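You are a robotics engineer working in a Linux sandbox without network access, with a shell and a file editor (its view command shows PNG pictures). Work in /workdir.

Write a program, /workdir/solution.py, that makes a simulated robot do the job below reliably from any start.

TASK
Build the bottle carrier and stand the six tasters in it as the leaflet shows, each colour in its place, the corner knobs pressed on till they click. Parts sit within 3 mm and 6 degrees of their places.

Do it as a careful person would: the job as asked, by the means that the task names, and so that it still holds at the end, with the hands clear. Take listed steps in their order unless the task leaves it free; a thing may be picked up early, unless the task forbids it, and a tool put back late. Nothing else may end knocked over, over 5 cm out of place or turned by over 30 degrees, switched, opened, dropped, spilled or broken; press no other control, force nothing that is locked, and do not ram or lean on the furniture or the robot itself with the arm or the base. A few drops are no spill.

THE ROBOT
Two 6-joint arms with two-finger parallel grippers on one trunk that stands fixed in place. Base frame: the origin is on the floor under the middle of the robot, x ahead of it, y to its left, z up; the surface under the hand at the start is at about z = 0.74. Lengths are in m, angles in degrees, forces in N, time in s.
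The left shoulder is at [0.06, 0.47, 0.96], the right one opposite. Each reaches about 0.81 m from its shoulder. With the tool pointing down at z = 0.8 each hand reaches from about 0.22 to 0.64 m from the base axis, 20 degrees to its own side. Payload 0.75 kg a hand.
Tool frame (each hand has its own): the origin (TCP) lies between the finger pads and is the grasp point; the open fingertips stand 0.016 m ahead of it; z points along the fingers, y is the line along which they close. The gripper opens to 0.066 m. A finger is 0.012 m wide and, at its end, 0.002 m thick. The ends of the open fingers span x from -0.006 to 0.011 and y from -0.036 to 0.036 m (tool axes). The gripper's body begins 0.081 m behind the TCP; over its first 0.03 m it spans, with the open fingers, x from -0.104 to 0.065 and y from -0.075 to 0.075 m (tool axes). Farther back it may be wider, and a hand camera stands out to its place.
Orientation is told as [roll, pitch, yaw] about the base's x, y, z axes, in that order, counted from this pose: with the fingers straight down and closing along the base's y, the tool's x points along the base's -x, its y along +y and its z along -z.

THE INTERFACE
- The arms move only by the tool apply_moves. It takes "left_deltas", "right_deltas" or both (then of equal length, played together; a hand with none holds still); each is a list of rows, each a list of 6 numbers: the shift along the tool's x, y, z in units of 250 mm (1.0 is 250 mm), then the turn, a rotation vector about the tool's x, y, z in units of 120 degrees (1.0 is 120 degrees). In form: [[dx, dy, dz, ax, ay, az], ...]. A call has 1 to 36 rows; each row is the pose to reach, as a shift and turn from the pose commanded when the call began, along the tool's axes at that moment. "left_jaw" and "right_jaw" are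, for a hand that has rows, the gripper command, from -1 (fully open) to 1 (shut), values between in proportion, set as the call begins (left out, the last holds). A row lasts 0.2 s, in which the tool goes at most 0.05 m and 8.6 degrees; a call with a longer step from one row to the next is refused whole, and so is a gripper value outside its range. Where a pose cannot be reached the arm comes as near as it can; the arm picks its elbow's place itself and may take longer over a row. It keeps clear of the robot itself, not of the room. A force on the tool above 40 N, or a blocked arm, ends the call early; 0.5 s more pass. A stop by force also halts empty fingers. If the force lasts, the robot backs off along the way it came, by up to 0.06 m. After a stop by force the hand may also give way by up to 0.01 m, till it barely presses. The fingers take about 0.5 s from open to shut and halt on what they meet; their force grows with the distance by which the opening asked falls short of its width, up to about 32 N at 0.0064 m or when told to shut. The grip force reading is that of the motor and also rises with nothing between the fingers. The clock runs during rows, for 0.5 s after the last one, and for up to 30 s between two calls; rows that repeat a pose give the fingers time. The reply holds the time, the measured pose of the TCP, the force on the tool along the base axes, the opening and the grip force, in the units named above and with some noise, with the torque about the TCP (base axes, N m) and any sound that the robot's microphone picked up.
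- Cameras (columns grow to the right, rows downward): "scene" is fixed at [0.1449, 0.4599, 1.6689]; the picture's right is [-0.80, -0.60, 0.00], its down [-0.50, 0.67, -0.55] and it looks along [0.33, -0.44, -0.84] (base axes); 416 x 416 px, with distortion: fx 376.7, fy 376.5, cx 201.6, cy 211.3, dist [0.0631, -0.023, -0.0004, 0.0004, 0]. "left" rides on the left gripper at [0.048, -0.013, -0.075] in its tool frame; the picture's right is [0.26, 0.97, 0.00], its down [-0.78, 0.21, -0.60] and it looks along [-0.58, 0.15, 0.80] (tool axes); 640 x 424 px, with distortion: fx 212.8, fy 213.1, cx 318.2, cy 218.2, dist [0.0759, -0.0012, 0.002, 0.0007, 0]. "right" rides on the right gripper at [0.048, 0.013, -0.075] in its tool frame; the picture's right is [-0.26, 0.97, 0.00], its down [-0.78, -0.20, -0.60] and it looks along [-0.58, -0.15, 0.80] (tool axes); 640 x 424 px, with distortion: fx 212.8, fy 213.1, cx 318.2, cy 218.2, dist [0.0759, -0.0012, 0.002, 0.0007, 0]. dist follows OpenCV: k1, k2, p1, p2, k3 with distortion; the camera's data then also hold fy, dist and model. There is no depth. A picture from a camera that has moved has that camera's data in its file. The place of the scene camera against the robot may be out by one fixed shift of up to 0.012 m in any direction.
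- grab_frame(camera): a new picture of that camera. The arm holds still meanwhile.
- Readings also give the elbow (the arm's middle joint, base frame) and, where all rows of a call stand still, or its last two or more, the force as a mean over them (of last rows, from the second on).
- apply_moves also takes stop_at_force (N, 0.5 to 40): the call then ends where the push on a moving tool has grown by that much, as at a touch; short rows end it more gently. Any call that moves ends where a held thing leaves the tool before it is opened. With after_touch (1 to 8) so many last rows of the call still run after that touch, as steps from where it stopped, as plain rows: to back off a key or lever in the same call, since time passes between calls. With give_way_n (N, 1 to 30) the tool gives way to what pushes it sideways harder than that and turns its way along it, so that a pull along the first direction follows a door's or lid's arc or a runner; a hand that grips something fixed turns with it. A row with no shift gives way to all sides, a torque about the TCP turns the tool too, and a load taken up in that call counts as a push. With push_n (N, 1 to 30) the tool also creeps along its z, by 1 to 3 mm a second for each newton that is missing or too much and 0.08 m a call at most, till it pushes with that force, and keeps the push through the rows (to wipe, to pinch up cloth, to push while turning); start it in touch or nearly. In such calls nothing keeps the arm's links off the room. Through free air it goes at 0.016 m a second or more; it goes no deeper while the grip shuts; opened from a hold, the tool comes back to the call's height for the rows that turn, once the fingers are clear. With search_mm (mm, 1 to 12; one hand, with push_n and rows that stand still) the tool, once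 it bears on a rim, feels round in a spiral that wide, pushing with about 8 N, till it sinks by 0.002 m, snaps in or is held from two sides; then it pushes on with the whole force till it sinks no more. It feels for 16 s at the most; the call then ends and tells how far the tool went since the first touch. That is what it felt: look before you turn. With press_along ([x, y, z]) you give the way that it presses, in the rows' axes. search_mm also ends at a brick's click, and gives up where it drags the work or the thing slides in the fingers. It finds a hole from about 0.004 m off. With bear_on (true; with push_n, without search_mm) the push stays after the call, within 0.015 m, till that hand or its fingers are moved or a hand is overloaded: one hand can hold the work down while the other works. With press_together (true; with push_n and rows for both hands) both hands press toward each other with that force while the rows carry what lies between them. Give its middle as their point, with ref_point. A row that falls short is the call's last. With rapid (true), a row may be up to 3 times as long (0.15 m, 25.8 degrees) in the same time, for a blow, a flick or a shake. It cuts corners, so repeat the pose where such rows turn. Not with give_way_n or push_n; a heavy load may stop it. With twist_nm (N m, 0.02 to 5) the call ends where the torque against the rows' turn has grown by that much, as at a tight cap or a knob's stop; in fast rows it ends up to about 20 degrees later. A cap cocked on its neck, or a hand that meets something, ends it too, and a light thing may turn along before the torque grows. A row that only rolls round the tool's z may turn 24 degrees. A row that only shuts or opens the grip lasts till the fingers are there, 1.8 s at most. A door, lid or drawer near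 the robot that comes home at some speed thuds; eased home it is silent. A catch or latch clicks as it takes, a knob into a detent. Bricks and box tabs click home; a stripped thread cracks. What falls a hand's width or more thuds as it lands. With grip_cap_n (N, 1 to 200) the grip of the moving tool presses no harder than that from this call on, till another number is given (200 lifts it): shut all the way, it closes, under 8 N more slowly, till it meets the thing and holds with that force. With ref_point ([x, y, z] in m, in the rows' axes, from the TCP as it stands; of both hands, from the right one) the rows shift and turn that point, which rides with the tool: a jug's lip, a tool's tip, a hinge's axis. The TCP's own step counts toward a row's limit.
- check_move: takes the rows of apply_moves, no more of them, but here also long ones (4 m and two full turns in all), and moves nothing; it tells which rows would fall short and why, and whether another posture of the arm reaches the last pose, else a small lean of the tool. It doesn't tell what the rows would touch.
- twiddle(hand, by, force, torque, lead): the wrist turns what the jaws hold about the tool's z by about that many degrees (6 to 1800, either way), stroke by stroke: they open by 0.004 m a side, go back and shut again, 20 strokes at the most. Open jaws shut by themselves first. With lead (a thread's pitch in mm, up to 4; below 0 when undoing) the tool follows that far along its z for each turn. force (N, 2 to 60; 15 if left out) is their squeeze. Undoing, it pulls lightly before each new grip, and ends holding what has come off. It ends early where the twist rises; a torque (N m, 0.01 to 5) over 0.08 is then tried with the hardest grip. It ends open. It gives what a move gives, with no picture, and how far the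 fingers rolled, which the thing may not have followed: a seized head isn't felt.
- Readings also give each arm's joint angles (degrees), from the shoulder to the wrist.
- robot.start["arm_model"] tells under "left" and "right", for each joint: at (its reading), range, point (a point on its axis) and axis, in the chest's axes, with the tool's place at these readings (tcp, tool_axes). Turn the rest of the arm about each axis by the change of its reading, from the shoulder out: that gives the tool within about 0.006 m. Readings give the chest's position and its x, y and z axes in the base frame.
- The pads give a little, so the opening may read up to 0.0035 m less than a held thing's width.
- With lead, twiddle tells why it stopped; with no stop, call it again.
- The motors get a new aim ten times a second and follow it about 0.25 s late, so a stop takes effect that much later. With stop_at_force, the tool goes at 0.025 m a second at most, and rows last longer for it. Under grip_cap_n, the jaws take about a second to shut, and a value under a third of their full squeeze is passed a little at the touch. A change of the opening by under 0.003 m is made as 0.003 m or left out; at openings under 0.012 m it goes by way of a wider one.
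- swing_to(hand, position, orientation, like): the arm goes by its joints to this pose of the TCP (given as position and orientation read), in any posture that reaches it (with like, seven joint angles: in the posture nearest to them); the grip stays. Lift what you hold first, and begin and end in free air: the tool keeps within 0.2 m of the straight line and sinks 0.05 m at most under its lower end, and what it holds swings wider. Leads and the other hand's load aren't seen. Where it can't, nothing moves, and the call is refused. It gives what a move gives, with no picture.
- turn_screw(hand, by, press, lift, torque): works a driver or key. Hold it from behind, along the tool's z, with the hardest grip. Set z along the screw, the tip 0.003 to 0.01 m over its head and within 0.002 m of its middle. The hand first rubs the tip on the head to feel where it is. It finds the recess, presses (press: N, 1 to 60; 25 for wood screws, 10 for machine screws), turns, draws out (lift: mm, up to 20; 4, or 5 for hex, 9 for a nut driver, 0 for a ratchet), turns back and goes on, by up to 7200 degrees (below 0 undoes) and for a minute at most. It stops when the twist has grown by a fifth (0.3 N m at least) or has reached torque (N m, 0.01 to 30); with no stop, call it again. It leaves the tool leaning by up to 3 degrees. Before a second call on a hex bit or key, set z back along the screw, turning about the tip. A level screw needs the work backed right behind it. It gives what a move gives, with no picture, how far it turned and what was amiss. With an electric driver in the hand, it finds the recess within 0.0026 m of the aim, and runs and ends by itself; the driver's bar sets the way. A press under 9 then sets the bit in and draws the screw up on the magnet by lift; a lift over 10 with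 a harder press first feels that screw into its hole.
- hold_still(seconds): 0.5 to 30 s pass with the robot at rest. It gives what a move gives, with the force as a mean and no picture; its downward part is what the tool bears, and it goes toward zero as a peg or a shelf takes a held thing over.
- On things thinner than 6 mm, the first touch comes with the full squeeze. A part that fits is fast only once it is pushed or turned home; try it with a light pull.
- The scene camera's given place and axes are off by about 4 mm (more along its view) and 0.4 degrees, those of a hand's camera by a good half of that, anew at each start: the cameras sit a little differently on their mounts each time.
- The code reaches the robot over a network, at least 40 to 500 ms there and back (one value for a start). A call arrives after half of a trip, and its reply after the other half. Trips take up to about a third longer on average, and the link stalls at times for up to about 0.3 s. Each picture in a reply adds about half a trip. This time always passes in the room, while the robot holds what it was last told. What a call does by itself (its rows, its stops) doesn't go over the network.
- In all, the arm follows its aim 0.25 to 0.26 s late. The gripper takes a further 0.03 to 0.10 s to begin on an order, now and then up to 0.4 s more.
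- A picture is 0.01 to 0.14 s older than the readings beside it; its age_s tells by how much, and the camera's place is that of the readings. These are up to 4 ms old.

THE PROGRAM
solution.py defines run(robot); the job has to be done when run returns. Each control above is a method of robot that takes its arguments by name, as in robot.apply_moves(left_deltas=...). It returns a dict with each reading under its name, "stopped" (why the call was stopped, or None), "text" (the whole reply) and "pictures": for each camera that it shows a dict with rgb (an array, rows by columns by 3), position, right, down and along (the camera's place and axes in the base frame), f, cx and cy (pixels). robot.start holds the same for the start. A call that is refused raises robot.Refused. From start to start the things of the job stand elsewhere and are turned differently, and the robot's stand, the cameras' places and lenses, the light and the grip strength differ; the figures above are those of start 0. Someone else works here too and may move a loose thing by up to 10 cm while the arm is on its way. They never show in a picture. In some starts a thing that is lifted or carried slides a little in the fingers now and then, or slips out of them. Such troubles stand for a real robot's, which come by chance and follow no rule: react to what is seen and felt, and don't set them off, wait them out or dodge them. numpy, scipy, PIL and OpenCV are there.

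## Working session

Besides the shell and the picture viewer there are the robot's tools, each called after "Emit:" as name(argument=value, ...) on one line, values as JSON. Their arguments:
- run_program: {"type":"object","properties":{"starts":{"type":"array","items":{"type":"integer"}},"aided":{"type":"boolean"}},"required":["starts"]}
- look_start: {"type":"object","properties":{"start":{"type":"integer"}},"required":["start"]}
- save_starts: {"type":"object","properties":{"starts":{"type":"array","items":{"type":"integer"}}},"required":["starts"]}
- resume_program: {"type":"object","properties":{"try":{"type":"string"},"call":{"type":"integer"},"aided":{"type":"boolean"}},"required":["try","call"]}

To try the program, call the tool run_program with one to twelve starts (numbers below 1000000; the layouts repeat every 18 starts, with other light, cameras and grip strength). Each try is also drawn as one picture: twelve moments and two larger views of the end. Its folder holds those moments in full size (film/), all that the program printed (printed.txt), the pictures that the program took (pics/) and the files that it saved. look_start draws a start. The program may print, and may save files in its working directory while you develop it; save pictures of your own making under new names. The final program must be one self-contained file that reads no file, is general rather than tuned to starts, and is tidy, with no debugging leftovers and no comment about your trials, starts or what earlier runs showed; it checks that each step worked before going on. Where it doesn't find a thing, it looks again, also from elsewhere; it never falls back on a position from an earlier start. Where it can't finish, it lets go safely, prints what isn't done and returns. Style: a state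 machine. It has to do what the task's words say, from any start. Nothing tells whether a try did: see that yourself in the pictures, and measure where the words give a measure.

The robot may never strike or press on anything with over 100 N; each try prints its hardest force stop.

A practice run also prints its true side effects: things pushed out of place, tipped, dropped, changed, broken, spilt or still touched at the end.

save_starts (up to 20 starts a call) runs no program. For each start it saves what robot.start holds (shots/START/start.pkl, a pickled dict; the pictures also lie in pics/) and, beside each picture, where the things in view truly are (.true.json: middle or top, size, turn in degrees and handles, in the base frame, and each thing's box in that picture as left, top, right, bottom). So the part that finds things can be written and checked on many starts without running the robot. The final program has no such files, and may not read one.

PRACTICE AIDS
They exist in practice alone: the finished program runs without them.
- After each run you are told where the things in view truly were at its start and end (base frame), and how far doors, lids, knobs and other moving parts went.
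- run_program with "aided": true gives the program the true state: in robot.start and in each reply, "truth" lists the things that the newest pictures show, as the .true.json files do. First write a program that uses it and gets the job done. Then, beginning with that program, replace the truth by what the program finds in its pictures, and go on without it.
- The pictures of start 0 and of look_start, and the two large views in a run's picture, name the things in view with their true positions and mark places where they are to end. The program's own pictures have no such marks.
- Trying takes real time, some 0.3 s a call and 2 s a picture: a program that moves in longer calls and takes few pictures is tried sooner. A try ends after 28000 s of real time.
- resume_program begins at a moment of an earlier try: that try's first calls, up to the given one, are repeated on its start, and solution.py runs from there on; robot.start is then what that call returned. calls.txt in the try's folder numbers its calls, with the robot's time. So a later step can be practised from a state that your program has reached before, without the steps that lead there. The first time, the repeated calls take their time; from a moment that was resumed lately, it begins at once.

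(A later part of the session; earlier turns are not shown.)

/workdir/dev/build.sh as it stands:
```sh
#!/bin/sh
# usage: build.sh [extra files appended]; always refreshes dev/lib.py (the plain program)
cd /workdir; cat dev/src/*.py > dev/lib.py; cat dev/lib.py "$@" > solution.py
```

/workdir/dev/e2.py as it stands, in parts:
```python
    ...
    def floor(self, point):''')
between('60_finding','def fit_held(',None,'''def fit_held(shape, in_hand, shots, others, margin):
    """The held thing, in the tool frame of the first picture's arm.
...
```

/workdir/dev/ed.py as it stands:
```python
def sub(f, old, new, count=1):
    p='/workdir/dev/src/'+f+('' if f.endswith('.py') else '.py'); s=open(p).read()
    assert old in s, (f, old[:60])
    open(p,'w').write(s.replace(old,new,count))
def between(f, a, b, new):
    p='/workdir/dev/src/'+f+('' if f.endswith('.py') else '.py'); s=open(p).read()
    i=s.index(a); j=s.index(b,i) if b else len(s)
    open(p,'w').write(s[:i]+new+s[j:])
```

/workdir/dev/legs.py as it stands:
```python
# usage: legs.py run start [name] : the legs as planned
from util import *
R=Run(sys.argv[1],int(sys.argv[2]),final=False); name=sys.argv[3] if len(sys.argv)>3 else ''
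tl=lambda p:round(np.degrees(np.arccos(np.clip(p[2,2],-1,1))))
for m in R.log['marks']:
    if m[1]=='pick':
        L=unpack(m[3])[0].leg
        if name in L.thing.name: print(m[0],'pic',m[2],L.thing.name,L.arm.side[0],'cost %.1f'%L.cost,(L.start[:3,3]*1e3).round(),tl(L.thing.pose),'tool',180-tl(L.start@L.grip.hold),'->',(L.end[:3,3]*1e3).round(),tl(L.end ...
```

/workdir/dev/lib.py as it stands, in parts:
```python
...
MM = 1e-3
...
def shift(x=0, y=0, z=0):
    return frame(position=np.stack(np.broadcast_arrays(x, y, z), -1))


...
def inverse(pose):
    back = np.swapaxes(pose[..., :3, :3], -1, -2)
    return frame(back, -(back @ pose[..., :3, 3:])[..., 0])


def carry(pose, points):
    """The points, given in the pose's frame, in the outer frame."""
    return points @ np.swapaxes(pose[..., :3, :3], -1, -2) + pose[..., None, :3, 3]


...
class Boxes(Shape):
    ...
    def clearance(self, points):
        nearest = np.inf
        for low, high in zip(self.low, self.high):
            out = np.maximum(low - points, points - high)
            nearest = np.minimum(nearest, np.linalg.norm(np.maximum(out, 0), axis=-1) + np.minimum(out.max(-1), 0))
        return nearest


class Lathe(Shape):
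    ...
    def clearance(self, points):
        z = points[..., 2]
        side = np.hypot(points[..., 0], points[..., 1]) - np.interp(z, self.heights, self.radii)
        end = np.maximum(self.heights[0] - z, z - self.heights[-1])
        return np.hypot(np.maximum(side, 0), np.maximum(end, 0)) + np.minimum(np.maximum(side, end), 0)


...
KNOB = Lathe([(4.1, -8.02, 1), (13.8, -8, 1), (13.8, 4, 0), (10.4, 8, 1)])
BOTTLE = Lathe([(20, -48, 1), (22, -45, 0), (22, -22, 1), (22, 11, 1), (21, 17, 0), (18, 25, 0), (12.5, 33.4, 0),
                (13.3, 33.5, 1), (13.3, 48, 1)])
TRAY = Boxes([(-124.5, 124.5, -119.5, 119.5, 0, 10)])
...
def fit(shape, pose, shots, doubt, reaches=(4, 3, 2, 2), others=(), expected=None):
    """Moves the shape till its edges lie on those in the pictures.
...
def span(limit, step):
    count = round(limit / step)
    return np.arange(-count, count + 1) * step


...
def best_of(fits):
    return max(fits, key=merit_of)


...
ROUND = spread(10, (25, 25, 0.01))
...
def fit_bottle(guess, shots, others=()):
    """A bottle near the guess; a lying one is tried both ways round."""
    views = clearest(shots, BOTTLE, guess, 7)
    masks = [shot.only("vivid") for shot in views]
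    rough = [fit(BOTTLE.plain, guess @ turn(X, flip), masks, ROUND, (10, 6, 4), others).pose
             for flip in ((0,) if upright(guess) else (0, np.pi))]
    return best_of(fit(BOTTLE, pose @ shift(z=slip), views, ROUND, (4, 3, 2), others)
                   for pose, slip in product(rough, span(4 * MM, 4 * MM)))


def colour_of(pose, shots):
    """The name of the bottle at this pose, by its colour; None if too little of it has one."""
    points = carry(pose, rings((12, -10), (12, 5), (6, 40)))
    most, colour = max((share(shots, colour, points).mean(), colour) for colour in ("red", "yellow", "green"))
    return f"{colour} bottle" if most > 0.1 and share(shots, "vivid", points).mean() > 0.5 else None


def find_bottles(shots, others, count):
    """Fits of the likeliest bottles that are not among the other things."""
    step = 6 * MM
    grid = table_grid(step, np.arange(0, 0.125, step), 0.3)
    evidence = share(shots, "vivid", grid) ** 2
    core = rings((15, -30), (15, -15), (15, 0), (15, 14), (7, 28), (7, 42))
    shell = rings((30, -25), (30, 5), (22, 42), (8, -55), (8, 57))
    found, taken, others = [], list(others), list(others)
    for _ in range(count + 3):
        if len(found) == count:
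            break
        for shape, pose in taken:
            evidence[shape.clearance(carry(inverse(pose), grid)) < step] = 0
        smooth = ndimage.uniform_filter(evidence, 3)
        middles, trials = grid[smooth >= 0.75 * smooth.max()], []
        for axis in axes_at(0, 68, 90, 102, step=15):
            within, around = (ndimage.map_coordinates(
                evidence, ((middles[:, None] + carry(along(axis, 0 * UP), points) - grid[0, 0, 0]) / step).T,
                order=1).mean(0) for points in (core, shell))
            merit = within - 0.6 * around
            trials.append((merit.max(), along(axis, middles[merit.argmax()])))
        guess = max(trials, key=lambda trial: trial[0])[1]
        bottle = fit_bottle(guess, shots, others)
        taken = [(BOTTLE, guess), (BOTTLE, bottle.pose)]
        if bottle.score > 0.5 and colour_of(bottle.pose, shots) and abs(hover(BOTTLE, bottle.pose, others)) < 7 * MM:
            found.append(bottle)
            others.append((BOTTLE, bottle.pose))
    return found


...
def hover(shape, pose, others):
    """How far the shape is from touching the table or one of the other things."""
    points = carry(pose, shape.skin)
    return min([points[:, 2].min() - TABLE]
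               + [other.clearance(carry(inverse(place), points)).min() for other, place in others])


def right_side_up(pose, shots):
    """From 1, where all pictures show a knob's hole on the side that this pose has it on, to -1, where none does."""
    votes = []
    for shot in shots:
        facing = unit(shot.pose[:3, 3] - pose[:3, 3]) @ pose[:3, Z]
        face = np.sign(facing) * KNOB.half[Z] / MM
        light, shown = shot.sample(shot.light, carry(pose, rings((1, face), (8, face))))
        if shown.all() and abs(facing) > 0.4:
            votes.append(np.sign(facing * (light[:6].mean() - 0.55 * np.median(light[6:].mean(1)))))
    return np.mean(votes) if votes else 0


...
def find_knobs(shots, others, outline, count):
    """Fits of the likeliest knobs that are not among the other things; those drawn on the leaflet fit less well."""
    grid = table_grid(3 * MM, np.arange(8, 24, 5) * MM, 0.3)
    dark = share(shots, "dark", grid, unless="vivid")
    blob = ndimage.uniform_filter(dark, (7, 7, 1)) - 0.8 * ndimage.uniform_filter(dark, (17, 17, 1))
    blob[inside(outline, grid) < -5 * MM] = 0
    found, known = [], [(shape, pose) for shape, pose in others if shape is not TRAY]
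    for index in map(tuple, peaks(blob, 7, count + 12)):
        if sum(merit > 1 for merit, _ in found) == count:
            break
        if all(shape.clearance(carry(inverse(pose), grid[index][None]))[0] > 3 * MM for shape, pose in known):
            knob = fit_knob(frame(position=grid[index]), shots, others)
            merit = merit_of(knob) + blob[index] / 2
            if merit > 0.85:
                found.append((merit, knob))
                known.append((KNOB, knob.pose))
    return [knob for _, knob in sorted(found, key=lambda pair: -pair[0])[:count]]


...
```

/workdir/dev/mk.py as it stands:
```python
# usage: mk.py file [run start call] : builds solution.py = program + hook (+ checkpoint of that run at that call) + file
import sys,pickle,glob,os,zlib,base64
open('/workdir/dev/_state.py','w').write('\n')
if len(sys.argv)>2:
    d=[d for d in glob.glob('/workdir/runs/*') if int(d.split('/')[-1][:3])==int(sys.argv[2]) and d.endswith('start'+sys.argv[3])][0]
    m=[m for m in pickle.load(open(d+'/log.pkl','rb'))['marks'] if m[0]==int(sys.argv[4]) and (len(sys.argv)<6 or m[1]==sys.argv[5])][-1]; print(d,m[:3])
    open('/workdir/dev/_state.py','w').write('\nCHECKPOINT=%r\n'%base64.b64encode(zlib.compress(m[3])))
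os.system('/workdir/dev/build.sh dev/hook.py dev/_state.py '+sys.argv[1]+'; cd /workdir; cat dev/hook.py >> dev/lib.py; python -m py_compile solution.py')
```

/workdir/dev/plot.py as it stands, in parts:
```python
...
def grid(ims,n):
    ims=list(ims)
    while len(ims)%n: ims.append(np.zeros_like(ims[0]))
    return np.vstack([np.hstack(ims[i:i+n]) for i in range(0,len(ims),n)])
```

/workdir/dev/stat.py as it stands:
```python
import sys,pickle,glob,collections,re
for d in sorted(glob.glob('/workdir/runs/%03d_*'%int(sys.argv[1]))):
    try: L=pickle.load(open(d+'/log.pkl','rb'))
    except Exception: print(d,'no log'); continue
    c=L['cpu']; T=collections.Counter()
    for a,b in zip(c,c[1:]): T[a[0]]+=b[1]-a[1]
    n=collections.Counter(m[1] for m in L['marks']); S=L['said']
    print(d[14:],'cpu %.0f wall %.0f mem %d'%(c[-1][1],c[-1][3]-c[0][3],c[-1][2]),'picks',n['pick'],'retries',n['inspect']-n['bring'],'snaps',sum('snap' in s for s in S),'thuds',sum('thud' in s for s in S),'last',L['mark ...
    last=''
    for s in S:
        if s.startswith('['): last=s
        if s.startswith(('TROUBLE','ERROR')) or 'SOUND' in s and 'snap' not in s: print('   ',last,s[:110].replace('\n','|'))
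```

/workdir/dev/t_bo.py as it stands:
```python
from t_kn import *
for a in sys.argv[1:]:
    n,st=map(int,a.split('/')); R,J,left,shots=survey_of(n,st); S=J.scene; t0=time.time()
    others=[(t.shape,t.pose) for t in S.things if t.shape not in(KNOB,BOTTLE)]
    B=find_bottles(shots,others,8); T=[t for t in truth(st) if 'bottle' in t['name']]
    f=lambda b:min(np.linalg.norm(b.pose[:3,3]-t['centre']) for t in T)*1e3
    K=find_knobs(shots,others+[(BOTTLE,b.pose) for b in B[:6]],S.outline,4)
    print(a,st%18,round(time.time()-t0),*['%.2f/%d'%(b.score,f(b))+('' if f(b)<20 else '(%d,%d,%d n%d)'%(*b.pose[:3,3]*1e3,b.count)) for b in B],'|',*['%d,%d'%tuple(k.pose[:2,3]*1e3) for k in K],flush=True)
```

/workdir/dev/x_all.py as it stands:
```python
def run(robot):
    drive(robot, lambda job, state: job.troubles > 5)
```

View /workdir/v/a.png

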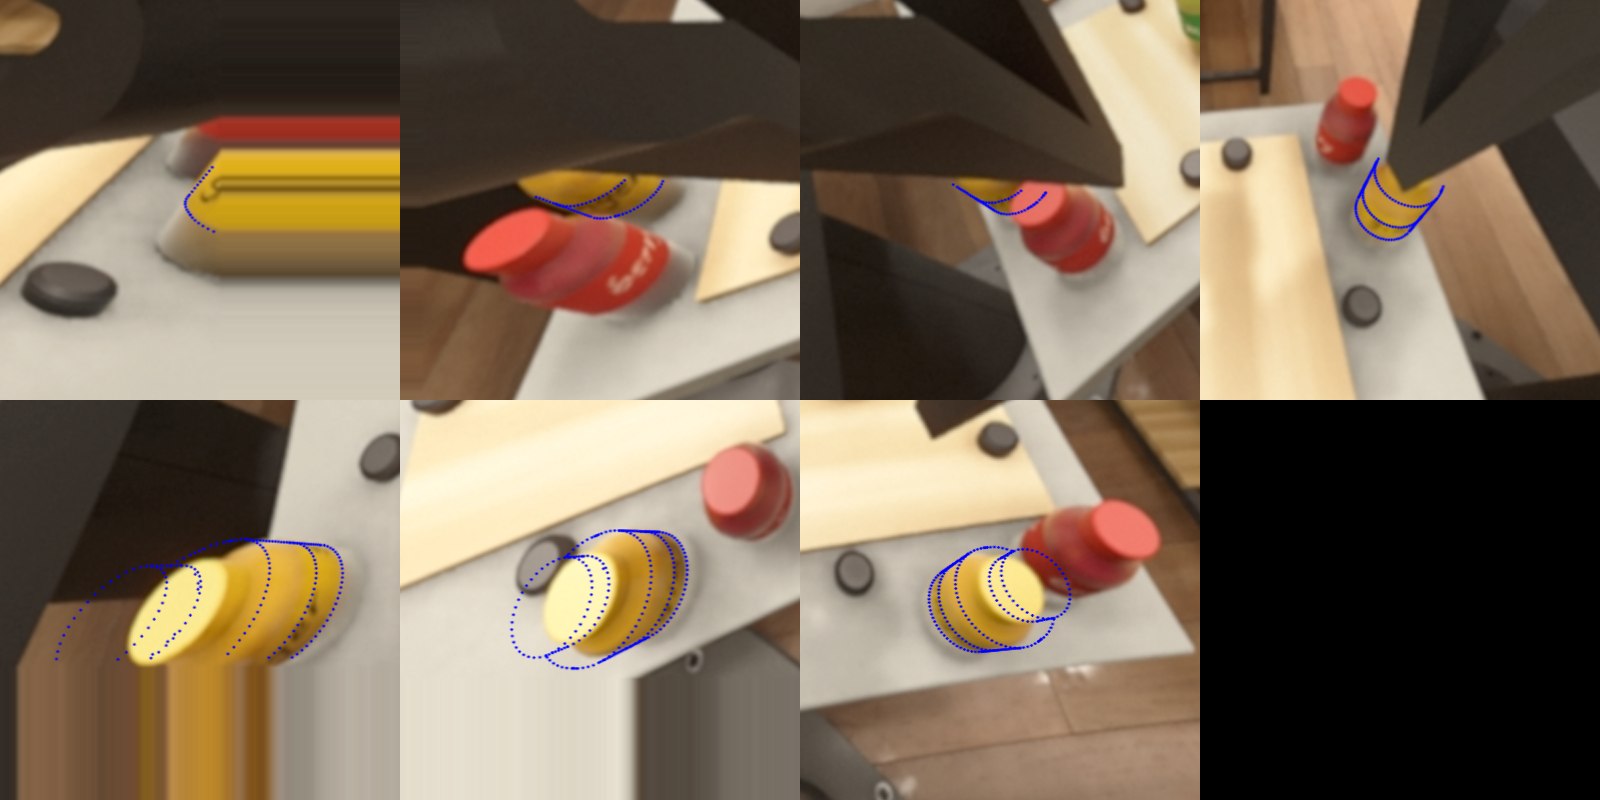

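```bash
cd /workdir/dev; export OMP_NUM_THREADS=1; cat > e_tmp.py <<'EOF'
from ed import *
sub('60_finding', '''    return best_of(fit(BOTTLE, pose @ shift(z=slip), views, ROUND, (4, 3, 2), others)
                   for pose, slip in product(rough, span(4 * MM, 4 * MM)))
''', '''    slipped = sorted((fit(BOTTLE, pose @ shift(z=slip), views, ROUND, (4,), others)
                      for pose, slip in product(rough, span(24 * MM, 4 * MM))), key=merit_of)
    return best_of(fit(BOTTLE, found.pose, views, ROUND, (4, 3, 2), others) for found in slipped[-4:])
''')
sub('60_finding', '''        if bottle.score > 0.5 and colour_of(bottle.pose, shots) and abs(hover(BOTTLE, bottle.pose, others)) < 7 * MM:
''', '''        if (bottle.score > 0.5 and colour_of(bottle.pose, shots) and abs(hover(BOTTLE, bottle.pose, others)) < 7 * MM
                and apart(bottle.pose[:3, 3], others)):
''')
sub('60_finding', '''def right_side_up(''', '''def apart(point, others):
    """Whether the point lies outside the other things, the tray aside."""
    return all(shape is TRAY or shape.clearance(carry(inverse(pose), point[None]))[0] > 3 * MM for shape, pose in others)


def right_side_up(''')
sub('60_finding', '''    found, known = [], [(shape, pose) for shape, pose in others if shape is not TRAY]
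''', '''    found = []
''')
sub('60_finding', '''        if all(shape.clearance(carry(inverse(pose), grid[index][None]))[0] > 3 * MM for shape, pose in known):
''', '''        if apart(grid[index], others + [(KNOB, knob.pose) for _, knob in found]):
''')
sub('60_finding', '''                known.append((KNOB, knob.pose))
''', '')
EOF
python e_tmp.py; ./build.sh; cat hook.py >> lib.py; (python t_bo.py $(sed -n '1~2p' /tmp/l.txt) > /tmp/a.txt 2>&1 &); python t_bo.py $(sed -n '2~2p' /tmp/l.txt); sleep 35; cat /tmp/a.txt
```

```text
39/33 15 30 0.84/4 0.84/3 0.83/4 0.79/5 0.72/2 0.80/3 | 607,-276 281,-348 526,-435 375,-423
39/35 17 28 0.78/8 0.82/9 0.65/10 0.79/10 0.70/6 0.74/7 0.58/150(715,-47,780 n1714) | 408,-138 361,-156 407,-78 614,-215
40/41 5 29 0.84/11 0.85/11 0.83/11 0.81/11 0.86/12 0.82/11 | 540,-247 353,-311 404,-333 606,-210
40/48 12 28 0.81/8 0.76/10 0.78/7 0.74/6 0.71/9 0.73/8 | 643,-137 646,-34 536,-231 426,-304
40/56 2 28 0.71/4 0.74/121(508,-382,797 n1644) 0.71/5 0.71/6 0.70/4 0.73/3 | 419,-336 300,-209 325,-280 325,-341
41/46 10 28 0.75/8 0.80/10 0.78/8 0.73/7 0.81/8 0.81/6 | 368,-364 609,-320 502,-147 331,-198
41/66 12 27 0.81/9 0.86/8 0.77/8 0.78/6 0.83/10 0.82/6 | 643,-137 536,-231 646,-35 425,-305
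43/19 1 27 0.83/4 0.81/6 0.79/5 0.72/3 0.78/7 0.69/4 | 388,-297 423,-233 624,-263 321,-191
43/57 3 29 0.82/1 0.82/2 0.81/2 0.80/2 0.79/2 0.78/1 | 385,-254 294,-246 606,-256 355,-127
44/49 13 32 0.77/9 0.73/9 0.67/7 0.77/11 0.79/12 0.63/6 | 490,-257 395,-256 443,-53 316,-126
44/51 15 30 0.84/3 0.85/4 0.84/4 0.81/4 0.83/3 0.73/2 | 607,-276 526,-434 375,-423 282,-347
39/32 14 30 0.83/0 0.85/0 0.80/1 0.79/2 0.91/2 0.78/1 | 444,-374 480,-264 548,-242 251,-317
39/34 16 28 0.74/7 0.68/6 0.67/6 0.68/6 0.60/7 0.62/8 | 398,-294 343,-215 283,-223 317,-307
39/39 3 29 0.79/2 0.76/2 0.76/2 0.76/2 0.75/3 0.67/2 | 385,-255 355,-127 294,-247 606,-257
40/43 7 29 0.85/2 0.79/3 0.83/2 0.82/3 0.86/2 0.84/2 | 437,-190 573,-179 677,-347 407,-141
40/54 0 29 0.83/5 0.85/5 0.84/4 0.80/5 0.78/3 0.80/4 | 308,-229 567,-307 326,-309 320,-375
41/45 9 30 0.86/3 0.81/4 0.82/3 0.78/4 0.83/4 0.79/3 | 414,-103 429,-164 351,-68 365,-10
41/61 7 28 0.83/3 0.76/3 0.81/3 0.77/4 0.84/3 0.82/3 | 573,-179 436,-190 677,-347 407,-141
41/70 16 29 0.79/7 0.83/8 0.77/7 0.78/7 0.77/8 0.71/8 | 397,-294 342,-215 316,-307 283,-223
43/40 4 32 0.81/1 0.76/1 0.78/0 0.81/0 0.80/0 0.81/1 | 438,-182 550,-270 300,-195 326,-142
44/44 8 32 0.80/4 0.73/4 0.79/5 0.70/5 0.79/5 0.83/4 | 614,-180 612,-126 301,-165 355,-111
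44/50 14 37 0.87/0 0.82/0 0.91/1 0.77/2 0.76/1 0.77/0 | 444,-374 548,-242 480,-264 251,-317
```

```bash
cd /workdir; rm -f dev/e_tmp.py; python dev/mk.py dev/x_all.py; rm -rf /tmp/src_045; cp -r dev/src /tmp/src_045
```

```text
(no output)
```

Emit:
run_program(starts=[50,60,65,74,59], aided=true)

```text
start 50: the program ran to its end; ended at 2953 s after 1100 calls; force stops 0; side effects: none; picture: runs/045_start50/film.png
truly, at the start (base frame, m): carrier base middle [0.45, 0.026, 0.782], turned 68.0 degrees; side slat middle [0.301, 0.32, 0.765], turned -87.0 degrees; side slat middle [0.337, 0.322, 0.765], turned -87.0 degrees; side slat middle [0.373, 0.324, 0.765], turned -87.0 degrees; side slat middle [0.409, 0.326, 0.765], turned -87.0 degrees; long divider middle [0.445, 0.328, 0.772], turned -87.0 degrees; short divider middle [0.481, 0.33, 0.772], turned -87.0 degrees; short divider middle [0.517, 0.332, 0.772], turned -87.0 degrees; end board middle [0.553, 0.334, 0.78], turned -87.0 degrees; end board middle [0.589, 0.336, 0.78], turned -87.0 degrees; berry taster bottle middle [0.29, -0.114, 0.762], turned -128.0 degrees; ginger taster bottle middle [0.292, -0.372, 0.788], turned 59.0 degrees; lime taster bottle middle [0.692, -0.28, 0.762], turned -90.0 degrees; lime taster bottle middle [0.418, -0.231, 0.798], turned 130.0 degrees; ginger taster bottle middle [0.538, -0.342, 0.798], turned -34.0 degrees; berry taster bottle middle [0.276, -0.208, 0.762], turned 93.0 degrees
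truly, at the end (base frame, m): carrier base middle [0.362, 0.045, 0.782], turned 68.0 degrees; side slat middle [0.412, 0.025, 0.769], turned -112.0 degrees; side slat middle [0.311, 0.065, 0.769], turned -112.0 degrees; side slat middle [0.412, 0.025, 0.799], turned -112.0 degrees; side slat middle [0.311, 0.066, 0.799], turned -112.0 degrees; long divider middle [0.362, 0.046, 0.776], turned -112.0 degrees; short divider middle [0.352, 0.021, 0.776], turned -23.0 degrees; short divider middle [0.372, 0.07, 0.776], turned -20.0 degrees; end board middle [0.391, 0.121, 0.784], turned -22.0 degrees; end board middle [0.332, -0.03, 0.784], turned -22.0 degrees; berry taster bottle middle [0.405, 0.085, 0.802], turned -129.0 degrees; ginger taster bottle middle [0.338, 0.055, 0.802], turned -31.0 degrees; lime taster bottle middle [0.357, 0.104, 0.802], turned -19.0 degrees; lime taster bottle middle [0.366, -0.014, 0.802], turned 130.0 degrees; ginger taster bottle middle [0.386, 0.036, 0.802], turned -19.0 degrees; berry taster bottle middle [0.317, 0.007, 0.802], turned 62.0 degrees

start 60: the program ran to its end; ended at 2601 s after 1118 calls; force stops 0; side effects: none; picture: runs/045_start60/film.png
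truly, at the start (base frame, m): carrier base middle [0.473, 0.071, 0.782], turned 55.0 degrees; side slat middle [0.308, 0.323, 0.765], turned -81.0 degrees; side slat middle [0.344, 0.329, 0.765], turned -81.0 degrees; side slat middle [0.379, 0.335, 0.765], turned -81.0 degrees; side slat middle [0.415, 0.34, 0.765], turned -81.0 degrees; long divider middle [0.45, 0.346, 0.772], turned -81.0 degrees; short divider middle [0.486, 0.352, 0.772], turned -81.0 degrees; short divider middle [0.521, 0.358, 0.772], turned -81.0 degrees; end board middle [0.557, 0.363, 0.78], turned -81.0 degrees; end board middle [0.592, 0.369, 0.78], turned -81.0 degrees; berry taster bottle middle [0.579, -0.24, 0.798], turned -154.0 degrees; ginger taster bottle middle [0.41, -0.283, 0.798], turned -90.0 degrees; lime taster bottle middle [0.51, -0.31, 0.798], turned -168.0 degrees; lime taster bottle middle [0.305, -0.102, 0.788], turned -55.0 degrees; ginger taster bottle middle [0.397, -0.216, 0.798], turned 40.0 degrees; berry taster bottle middle [0.463, -0.215, 0.798], turned 0.0 degrees
truly, at the end (base frame, m): carrier base middle [0.361, 0.05, 0.782], turned 65.0 degrees; side slat middle [0.312, 0.074, 0.769], turned -115.0 degrees; side slat middle [0.41, 0.027, 0.799], turned -115.0 degrees; side slat middle [0.312, 0.074, 0.799], turned -115.0 degrees; long divider middle [0.361, 0.051, 0.776], turned -116.0 degrees; short divider middle [0.372, 0.075, 0.776], turned 155.0 degrees; end board middle [0.396, 0.123, 0.784], turned -25.0 degrees; end board middle [0.326, -0.023, 0.784], turned -25.0 degrees; berry taster bottle middle [0.314, 0.015, 0.802], turned -5.0 degrees; ginger taster bottle middle [0.338, 0.062, 0.802], turned 180.0 degrees; lime taster bottle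 middle [0.361, -0.008, 0.802], turned -109.0 degrees; lime taster bottle middle [0.36, 0.109, 0.802], turned 50.0 degrees; ginger taster bottle middle [0.384, 0.04, 0.802], turned 55.0 degrees; berry taster bottle middle [0.406, 0.087, 0.802], turned -105.0 degrees; corner knob middle [0.345, 0.15, 0.823], turned -54.0 degrees; corner knob middle [0.273, -0.001, 0.823], turned 91.0 degrees
bring: the right arm didn't get there: stopped in row 5 (right hand): the held thing left the tool; the commanded pose is now the measured one

start 65: the program ran to its end; ended at 2884 s after 1105 calls; force stops 0; side effects: none; picture: runs/045_start65/film.png
truly, at the start (base frame, m): carrier base middle [0.567, -0.012, 0.782], turned -31.0 degrees; side slat middle [0.368, 0.345, 0.765], turned -94.0 degrees; side slat middle [0.404, 0.342, 0.765], turned -94.0 degrees; side slat middle [0.439, 0.34, 0.765], turned -94.0 degrees; side slat middle [0.475, 0.337, 0.765], turned -94.0 degrees; long divider middle [0.511, 0.335, 0.772], turned -94.0 degrees; short divider middle [0.547, 0.332, 0.772], turned -94.0 degrees; short divider middle [0.583, 0.33, 0.772], turned -94.0 degrees; end board middle [0.619, 0.327, 0.78], turned -94.0 degrees; end board middle [0.655, 0.324, 0.78], turned -94.0 degrees; berry taster bottle middle [0.677, -0.318, 0.788], turned -71.0 degrees; ginger taster bottle middle [0.519, -0.292, 0.798], turned -110.0 degrees; lime taster bottle middle [0.607, -0.276, 0.798], turned -166.0 degrees; lime taster bottle middle [0.541, -0.205, 0.798], turned -56.0 degrees; ginger taster bottle middle [0.437, -0.163, 0.798], turned 9.0 degrees; berry taster bottle middle [0.358, -0.315, 0.788], turned 86.0 degrees
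truly, at the end (base frame, m): carrier base middle [0.407, 0.075, 0.782], turned 6.0 degrees; side slat middle [0.402, 0.129, 0.769], turned 6.0 degrees; side slat middle [0.412, 0.021, 0.769], turned 6.0 degrees; side slat middle [0.402, 0.129, 0.799], turned 5.0 degrees; side slat middle [0.412, 0.021, 0.799], turned 6.0 degrees; long divider middle [0.406, 0.076, 0.776], turned 6.0 degrees; short divider middle [0.432, 0.078, 0.776], turned 93.0 degrees; short divider middle [0.38, 0.073, 0.776], turned 96.0 degrees; end board middle [0.326, 0.068, 0.784], turned -84.0 degrees; end board middle [0.487, 0.083, 0.784], turned -84.0 degrees; berry taster bottle middle [0.352, 0.098, 0.802], turned -26.0 degrees; ginger taster bottle middle [0.404, 0.101, 0.802], turned 39.0 degrees; lime taster bottle middle [0.356, 0.043, 0.802], turned -61.0 degrees; lime taster bottle middle [0.456, 0.107, 0.802], turned 34.0 degrees; ginger taster bottle middle [0.409, 0.049, 0.802], turned -97.0 degrees; berry taster bottle middle [0.462, 0.055, 0.802], turned -67.0 degrees
inspect: the base isn't where it was
inspect: the right arm can't reach along the line

start 74: the program ran to its end; ended at 2185 s after 866 calls; force stops 0; side effects: none; picture: runs/045_start74/film.png
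truly, at the start (base frame, m): carrier base middle [0.48, 0.04, 0.782], turned 159.0 degrees; side slat middle [0.3, 0.293, 0.765], turned -90.0 degrees; side slat middle [0.336, 0.293, 0.765], turned -90.0 degrees; side slat middle [0.372, 0.293, 0.765], turned -90.0 degrees; side slat middle [0.408, 0.293, 0.765], turned -90.0 degrees; long divider middle [0.444, 0.293, 0.772], turned -90.0 degrees; short divider middle [0.48, 0.293, 0.772], turned -90.0 degrees; short divider middle [0.516, 0.293, 0.772], turned -90.0 degrees; end board middle [0.552, 0.293, 0.78], turned -90.0 degrees; end board middle [0.588, 0.293, 0.78], turned -90.0 degrees; berry taster bottle middle [0.363, -0.409, 0.798], turned -154.0 degrees; ginger taster bottle middle [0.621, -0.429, 0.788], turned -2.0 degrees; lime taster bottle middle [0.506, -0.387, 0.798], turned -80.0 degrees; lime taster bottle middle [0.441, -0.277, 0.798], turned 67.0 degrees; ginger taster bottle middle [0.606, -0.222, 0.788], turned -112.0 degrees; berry taster bottle middle [0.285, -0.421, 0.788], turned 75.0 degrees
truly, at the end (base frame, m): carrier base middle [0.363, 0.044, 0.782], turned -176.0 degrees; side slat middle [0.359, 0.098, 0.769], turned 4.0 degrees; side slat middle [0.366, -0.011, 0.769], turned 4.0 degrees; side slat middle [0.36, 0.098, 0.799], turned 4.0 degrees; side slat middle [0.366, -0.01, 0.799], turned 4.0 degrees; long divider middle [0.362, 0.044, 0.776], turned 4.0 degrees; short divider middle [0.336, 0.042, 0.776], turned 94.0 degrees; short divider middle [0.388, 0.045, 0.776], turned 94.0 degrees; end board middle [0.282, 0.038, 0.784], turned 94.0 degrees; end board middle [0.443, 0.049, 0.784], turned 94.0 degrees; berry taster bottle middle [0.307, 0.067, 0.802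], turned 115.0 degrees; ginger taster bottle middle [0.36, 0.069, 0.802], turned 58.0 degrees; lime taster bottle middle [0.312, 0.014, 0.802], turned -80.0 degrees; lime taster bottle middle [0.414, 0.074, 0.802], turned 128.0 degrees; ginger taster bottle middle [0.365, 0.018, 0.802], turned -112.0 degrees; berry taster bottle middle [0.417, 0.021, 0.802], turned 31.0 degrees

start 59: the program ran to its end; ended at 2257 s after 909 calls; force stops 0; side effects: none; picture: runs/045_start59/film.png
truly, at the start (base frame, m): carrier base middle [0.488, 0.016, 0.782], turned -114.0 degrees; side slat middle [0.35, 0.259, 0.765], turned -88.0 degrees; side slat middle [0.386, 0.26, 0.765], turned -88.0 degrees; side slat middle [0.422, 0.261, 0.765], turned -88.0 degrees; side slat middle [0.458, 0.262, 0.765], turned -88.0 degrees; long divider middle [0.494, 0.263, 0.772], turned -88.0 degrees; short divider middle [0.53, 0.264, 0.772], turned -88.0 degrees; short divider middle [0.566, 0.265, 0.772], turned -88.0 degrees; end board middle [0.602, 0.266, 0.78], turned -88.0 degrees; end board middle [0.638, 0.267, 0.78], turned -88.0 degrees; berry taster bottle middle [0.617, -0.152, 0.798], turned -162.0 degrees; ginger taster bottle middle [0.573, -0.342, 0.798], turned -93.0 degrees; lime taster bottle middle [0.657, -0.256, 0.788], turned 25.0 degrees; lime taster bottle middle [0.335, -0.195, 0.788], turned 43.0 degrees; ginger taster bottle middle [0.533, -0.149, 0.798], turned 118.0 degrees; berry taster bottle middle [0.678, -0.353, 0.788], turned 104.0 degrees
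truly, at the end (base frame, m): carrier base middle [0.405, 0.081, 0.782], turned -173.0 degrees; side slat middle [0.398, 0.135, 0.769], turned 7.0 degrees; side slat middle [0.412, 0.027, 0.769], turned 7.0 degrees; side slat middle [0.398, 0.135, 0.799], turned 7.0 degrees; side slat middle [0.413, 0.027, 0.799], turned 7.0 degrees; long divider middle [0.405, 0.081, 0.776], turned 7.0 degrees; short divider middle [0.379, 0.077, 0.776], turned -83.0 degrees; short divider middle [0.43, 0.084, 0.776], turned -83.0 degrees; end board middle [0.325, 0.07, 0.784], turned -83.0 degrees; end board middle [0.485, 0.092, 0.784], turned -82.0 degrees; berry taster bottle middle [0.349, 0.1, 0.802], turned -133.0 degrees; ginger taster bottle middle [0.407, 0.057, 0.802], turned -63.0 degrees; lime taster bottle middle [0.356, 0.049, 0.802], turned 25.0 degrees; lime taster bottle middle [0.453, 0.114, 0.802], turned 149.0 degrees; ginger taster bottle middle [0.4, 0.107, 0.802], turned -122.0 degrees; berry taster bottle middle [0.46, 0.061, 0.802], turned 164.0 degrees
```

```bash
cd /workdir/dev; export OMP_NUM_THREADS=1; python judge.py 45; python stat.py 45; grep -B12 -A14 "TROUBLE" ../runs/045_start65/said.txt | cut -c1-135; python legs.py 45 65 | tail -16
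```

```text
045_start50 15 []
045_start59 15 []
045_start60 15 []
045_start65 15 []
045_start74 15 []
side slat 20 mean [0.6 0.3 0.2 0.7 0.1 0. ] max [1.4 1.  0.2 1.4 1.  0. ]
long divider 5 mean [0.7 0.4 0.2 0.9 0.2 0. ] max [1.  1.1 0.2 1.4 1.  0. ]
short divider 10 mean [0.8 0.4 0.2 1.  0.8 0.3] max [1.2 0.8 0.2 1.5 3.  1. ]
end board 10 mean [0.3 0.9 0.2 1.  0.1 0. ] max [0.6 1.6 0.2 1.7 1.  0. ]
bottle 30 mean [0.6 0.7 0.2 1.1 0.  0. ] max [1.8 2.4 0.2 2.4 0.  0. ]
045_start50 cpu 504 wall 1706 mem 560 picks 28 retries 3 snaps 4 thuds 0 last finish 
045_start59 cpu 359 wall 1328 mem 600 picks 21 retries 2 snaps 4 thuds 0 last finish 
045_start60 cpu 363 wall 1475 mem 589 picks 26 retries 3 snaps 4 thuds 0 last finish 
    [816 bring red bottle r pic245] TROUBLE bring the right arm didn't get there: stopped in row 5 (right hand): the held thing left the tool; the
045_start65 cpu 469 wall 1728 mem 580 picks 26 retries 8 snaps 4 thuds 0 last finish 
    [333 inspect slat l pic110] TROUBLE inspect the base isn't where it was
    [767 inspect yellow bottle r pic230] TROUBLE inspect the right arm can't reach along the line
045_start74 cpu 293 wall 1240 mem 541 picks 20 retries 3 snaps 4 thuds 0 last finish 
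  pic102 n310 [-0.6  0.4 20.1  0.7  2.7 -0.2] W0.78 B0.81 [-1.3  1.2  0.4] H0.84 [-0.  -0.9  1.8] F -1.4 T dz-0 t3
  pic104 n313 [ 0.8 -0.   8.2  0.2  0.1 -0. ] W0.77 B0.77 [-0.4  0.3  0. ] H0.84  F -0.8 T dz-0 t0
[313 lower slat l pic106]
[315 check slat l pic106]
  seated 0.98 [ 0.2 -0.3 -1.4  0.3  0.1  0.1]
[322 choose slat l pic108]
[322 pick slat l pic108]
  find_again pic108 0.87 101 [-0.4 -1.  -0.2  0.3  0.  -0.4]
  find_again pic109 0.74 145 [-0.   0.3  0.2 -0.3 -0.1  0.3]
  find_again pic109 0.75 245 [-0.  -0.  -0.4  0.1  0.  -0.1]
[331 bring slat l pic110]
[333 inspect slat l pic110]
TROUBLE inspect the base isn't where it was
[335 recover slat l pic111]
[336 reroute slat l pic111]
  moved 0.74 [  7.7 -12.3   0.5  -0.3   0.1   6.8]
[346 regrip slat l pic115]
[353 bring slat l pic115]
[355 inspect slat l pic115]
  pic115 n357 [24.7 -0.4 46.3  0.1  0.5  0. ] W0.78 B0.78 [-0.4  0.3 -0.4] H0.73 [ 4.3 -2.7 -0.1] F -0.6 T dz-0 t1
[357 aim slat l pic117]
  pic117 n366 [ 1.1 -2.  39.9 -1.3 -0.6 -0.2] W0.78 B0.80 [0.1 0.3 0.3] H0.88  F -2.9 T dz-0 t1
[366 dip slat l pic119]
  pic119 n369 [-0.4  1.  22.7  0.2  0.4  0.2] W0.73 B0.81 [-0.3  0.2 -0.4] H0.76  F -0.6 T dz-1 t0
  pic121 n372 [-0.6  1.   7.4  0.2  0.1  0.1] W0.66 B0.77 [-0.1 -0.1 -0.1] H0.83  F -0.9 T dz1 t0
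[372 lower slat l pic123]
[374 check slat l pic123]
--
  find_again pic221 0.89 118 [ 0.2 -1.2 -2.  -1.6  0.6 -0. ]
  find_again pic221 0.81 253 [ 0.1  0.5  1.1  0.8 -0.5  0. ]
[746 bring yellow bottle r pic222]
[748 inspect yellow bottle r pic222]
  pic222 n750 [ 0.7 -0.6 82.9 -0.3  1.   0.1] W0.83 B0.74 [ 0.6  0.2 -0. ] H0.68  F 0.9 T dz-2 t1
[750 insert yellow bottle r pic224]
  pic224 n757 [-1.9 -2.5 41.  -1.6  0.6  0.8] W0.81 B0.71 [-0.2  0.1 -0.1] H0.73 [-0.4  0.7  0.3] F -2.5 T dz-1 t1
[757 inspect yellow bottle r pic226]
  pic226 n761 [ 4.7  3.2 78.2  1.1 -1.2 -1. ] W0.82 B0.75 [0.8 0.7 0.2] H0.69  F -3.7 T dz-2 t2
[761 insert yellow bottle r pic228]
  pic228 n767 [-1.6 -3.1 37.3 -1.8  0.1  1.6] W0.78 B0.71 [-0.6 -0.7 -0.3] H0.76 [-0.3  0.1  0.1] F -4.0 T dz-2 t1
[767 inspect yellow bottle r pic230]
TROUBLE inspect the right arm can't reach along the line
[768 recover yellow bottle r pic230]
[769 reroute yellow bottle r pic230]
[775 bring yellow bottle r pic232]
[778 inspect yellow bottle r pic232]
  pic232 n780 [ 0.2  1.3 80.1  0.7 -0.  -0.2] W0.82 B0.69 [ 0.1  0.2 -0.1] H0.75  F -1.2 T dz-1 t0
[780 insert yellow bottle r pic234]
  pic234 n787 [ 0.6 -1.6 38.8 -1.4  0.2  0.8] W0.80 B0.68 [ 0.2 -0.2 -0. ] H0.69 [-0.1  0.1  0.2] F -3.8 T dz-2 t1
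[787 inspect yellow bottle r pic236]
  pic236 n791 [ 3.1  5.3 79.6  1.2 -1.3 -0.8] W0.82 B0.73 [-0.7 -0.5  0. ] H0.71  F -2.2 T dz-2 t1
[791 insert yellow bottle r pic238]
  pic238 n798 [-1.1 -2.4 38.6 -2.3  1.4  1.3] W0.77 B0.73 [ 0.5  0.5 -0. ] H0.74 [-1.1 -0.1  1.5] F -3.0 T dz-1 t1
[798 inspect yellow bottle r pic240]
  pic240 n802 [ 4.4  3.1 78.6  1.7 -1.1 -1. ] W0.79 B0.72 [ 0.1 -0.2  0.1] H0.75 [ 0.3 -0.9 -0.6] F 0.2 T dz-2 t3
[802 insert yellow bottle r pic242]
522 pic 169 knob r cost 4.2 [ 364. -222.  748.] 0 tool 24 -> [319. 129. 822.] 0 tool 24 PLACE
554 pic 177 knob r cost 6.8 [ 430. -258.  758.] 3 tool 8 -> [ 340. -140.  748.] 0 tool 8 
575 pic 183 knob r cost 4.2 [ 343. -138.  748.] 1 tool 24 -> [498.  35. 821.] 0 tool 24 PLACE
612 pic 191 green bottle r cost 2.5 [ 545. -200.  798.] 0 tool 0 -> [ 445. -335.  798.] 0 tool 0 
635 pic 197 knob r cost 10.0 [ 625. -190.  758.] 2 tool 32 -> [ 340. -140.  748.] 0 tool 32 
655 pic 203 knob l cost 5.7 [ 342. -138.  748.] 1 tool 32 -> [484. 146. 822.] 0 tool 32 PLACE
694 pic 211 red bottle r cost 4.2 [ 682. -312.  788.] 0 tool 24 -> [354. 101. 802.] 0 tool 24 PLACE
735 pic 220 yellow bottle r cost 5.5 [ 524. -287.  798.] 1 tool 32 -> [406. 106. 802.] 0 tool 32 PLACE
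825 pic 247 yellow bottle l cost 2.5 [407. 105. 801.] 0 tool 0 -> [406. 107. 802.] 0 tool 0 PLACE
845 pic 252 green bottle r cost 5.7 [ 445. -334.  797.] 1 tool 0 -> [355. -80. 788.] 0 tool 0 
868 pic 258 green bottle l cost 3.2 [355. -78. 788.] 1 tool 16 -> [459. 112. 801.] 0 tool 16 PLACE
904 pic 267 green bottle r cost 2.8 [ 612. -271.  798.] 1 tool 8 -> [359.  49. 802.] 0 tool 8 PLACE
941 pic 276 green bottle l cost 2.5 [358.  47. 801.] 1 tool 0 -> [359.  49. 801.] 0 tool 0 PLACE
961 pic 281 yellow bottle r cost 4.0 [ 441. -158.  797.] 0 tool 16 -> [411.  54. 801.] 0 tool 16 PLACE
1002 pic 290 red bottle r cost 5.5 [ 362. -311.  788.] 0 tool 32 -> [464.  60. 802.] 0 tool 32 PLACE
1086 pic 311 red bottle l cost 2.7 [462.  61. 801.] 0 tool 8 -> [464.  60. 801.] 0 tool 8 PLACE
```

```bash
cd /workdir/dev; export OMP_NUM_THREADS=1; cat > basemoves.py <<'EOF'
import pickle,sys,glob,numpy as np
for d in sorted(sum((glob.glob('/workdir/runs/%03d_*'%int(n)) for n in sys.argv[1:]),[])):
    L=pickle.load(open(d+'/log.pkl','rb')); last=None; out=[]
    for k,T in enumerate(L['truth']):
        T=T['things'] if isinstance(T,dict) else T or []
        b=[t for t in T if 'base' in t['name']]
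        if not b: continue
        p=np.r_[np.array(b[0]['centre'][:2])*1e3,b[0]['yaw']]
        if last is not None and (np.hypot(*(p-last)[:2])>3 or abs((p-last+180)[2]%360-180)>2):
            out.append('pic%d-%d %s %s'%(lk,k,[m[1] for m in L['marks'] if m[2]<=k][-1],(p-last).round().astype(int).tolist()))
        last,lk=p,k
    print(d[14:],*out,sep=' | ')
EOF
python basemoves.py 39 40 41 43 44 45; sed -n '323,336p' ../runs/045_start65/calls.txt | cut -c1-160
```

```text
039_start32 | pic29-30 place_base [-83, 15, -7]
039_start33 | pic29-30 place_base [-138, 40, -74]
039_start34 | pic29-30 place_base [-158, 37, -1]
039_start35 | pic29-30 place_base [-125, -88, 15] | pic68-69 place_base [-4, 4, 0]
039_start39 | pic60-61 place_base [-133, -36, 0]
040_start41 | pic29-30 place_base [-83, 59, -59] | pic67-68 place_base [2, -83, -1] | pic98-99 place_base [-3, 81, -1]
040_start43 | pic29-30 place_base [-125, 54, -74]
040_start48 | pic116-117 place_base [-41, 31, 23]
040_start54 | pic29-30 place_base [-55, -4, -22]
040_start56 | pic29-30 place_base [-108, 56, -335] | pic42-43 place_base [-7, -55, 1]
041_start45 | pic29-30 place_base [-95, -105, -66]
041_start46 | pic29-30 place_base [-68, 21, 23]
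041_start61 | pic29-30 place_base [-124, 56, -81] | pic42-43 place_base [-3, 7, -1]
041_start66 | pic29-30 place_base [-43, 31, 23]
041_start70 | pic29-30 place_base [-160, 35, -1]
043_start19 | pic29-30 place_base [-32, -49, -14]
043_start40 | pic29-30 place_base [-60, 9, 30]
043_start44 | pic35-36 place_base [-40, -4, -8] | pic179-180 lower [2, -2, 4] | pic180-181 reroute [-5, -3, -5] | pic192-193 lower [2, -2, 3] | pic193-194 reroute [-4, 1, -4]
043_start49 | pic19-20 calibrate [60, 4, 1]
043_start57 | pic29-30 place_base [-136, -41, 0]
044_start44 | pic37-38 place_base [-51, -12, -7] | pic101-102 dip [-1, 3, 0]
044_start49 | pic31-32 place_base [-43, -43, -13] | pic121-122 inspect [5, 2, -1] | pic123-124 aim [6, -1, 2]
044_start50 | pic31-32 place_base [-83, 15, -7]
044_start51 | pic31-32 place_base [-137, 41, -74]
044_start53 | pic31-32 place_base [-127, -89, 15]
045_start50 | pic31-32 place_base [-83, 17, 1]
045_start59 | pic31-32 place_base [-79, 62, -58]
045_start60 | pic31-32 place_base [-108, -23, 7]
045_start65 | pic31-32 place_base [-163, 96, 30] | pic109-110 inspect [7, -13, 7]
045_start74 | pic31-32 place_base [-113, -2, -337]
323 915.2 s apply_moves
324 920.8 s apply_moves
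325 921.1 s grab_frame
326 923.3 s apply_moves
327 923.6 s grab_frame
328 925.9 s apply_moves
329 927.5 s apply_moves
330 929.1 s apply_moves
331 931.1 s apply_moves
332 938.1 s apply_moves
333 946.1 s apply_moves
334 947.7 s apply_moves
335 948.0 s grab_frame
336 950.4 s apply_moves
```

```bash
cd /workdir; ls; wc -l dev/src/*; cat dev/build.sh; cat dev/mk.py; cat dev/ed.py
```

```text
__pycache__
dev
pics
runs
shots
solution.py
start0
v
   106 dev/src/10_geometry.py
   229 dev/src/20_shapes.py
   220 dev/src/30_vision.py
   285 dev/src/40_arm.py
    75 dev/src/50_calibration.py
   290 dev/src/60_finding.py
   369 dev/src/70_planning.py
   664 dev/src/80_job.py
  2238 total
#!/bin/sh
# usage: build.sh [extra files appended]; always refreshes dev/lib.py (the plain program)
cd /workdir; cat dev/src/*.py > dev/lib.py; cat dev/lib.py "$@" > solution.py
# usage: mk.py file [run start call] : builds solution.py = program + hook (+ checkpoint of that run at that call) + file
import sys,pickle,glob,os,zlib,base64
open('/workdir/dev/_state.py','w').write('\n')
if len(sys.argv)>2:
    d=[d for d in glob.glob('/workdir/runs/*') if int(d.split('/')[-1][:3])==int(sys.argv[2]) and d.endswith('start'+sys.argv[3])][0]
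    m=[m for m in pickle.load(open(d+'/log.pkl','rb'))['marks'] if m[0]==int(sys.argv[4]) and (len(sys.argv)<6 or m[1]==sys.argv[5])][-1]; print(d,m[:3])
    open('/workdir/dev/_state.py','w').write('\nCHECKPOINT=%r\n'%base64.b64encode(zlib.compress(m[3])))
os.system('/workdir/dev/build.sh dev/hook.py dev/_state.py '+sys.argv[1]+'; cd /workdir; cat dev/hook.py >> dev/lib.py; python -m py_compile solution.py')
def sub(f, old, new, count=1):
    p='/workdir/dev/src/'+f+('' if f.endswith('.py') else '.py'); s=open(p).read()
    assert old in s, (f, old[:60])
    open(p,'w').write(s.replace(old,new,count))
def between(f, a, b, new):
    p='/workdir/dev/src/'+f+('' if f.endswith('.py') else '.py'); s=open(p).read()
    i=s.index(a); j=s.index(b,i) if b else len(s)
    open(p,'w').write(s[:i]+new+s[j:])
```

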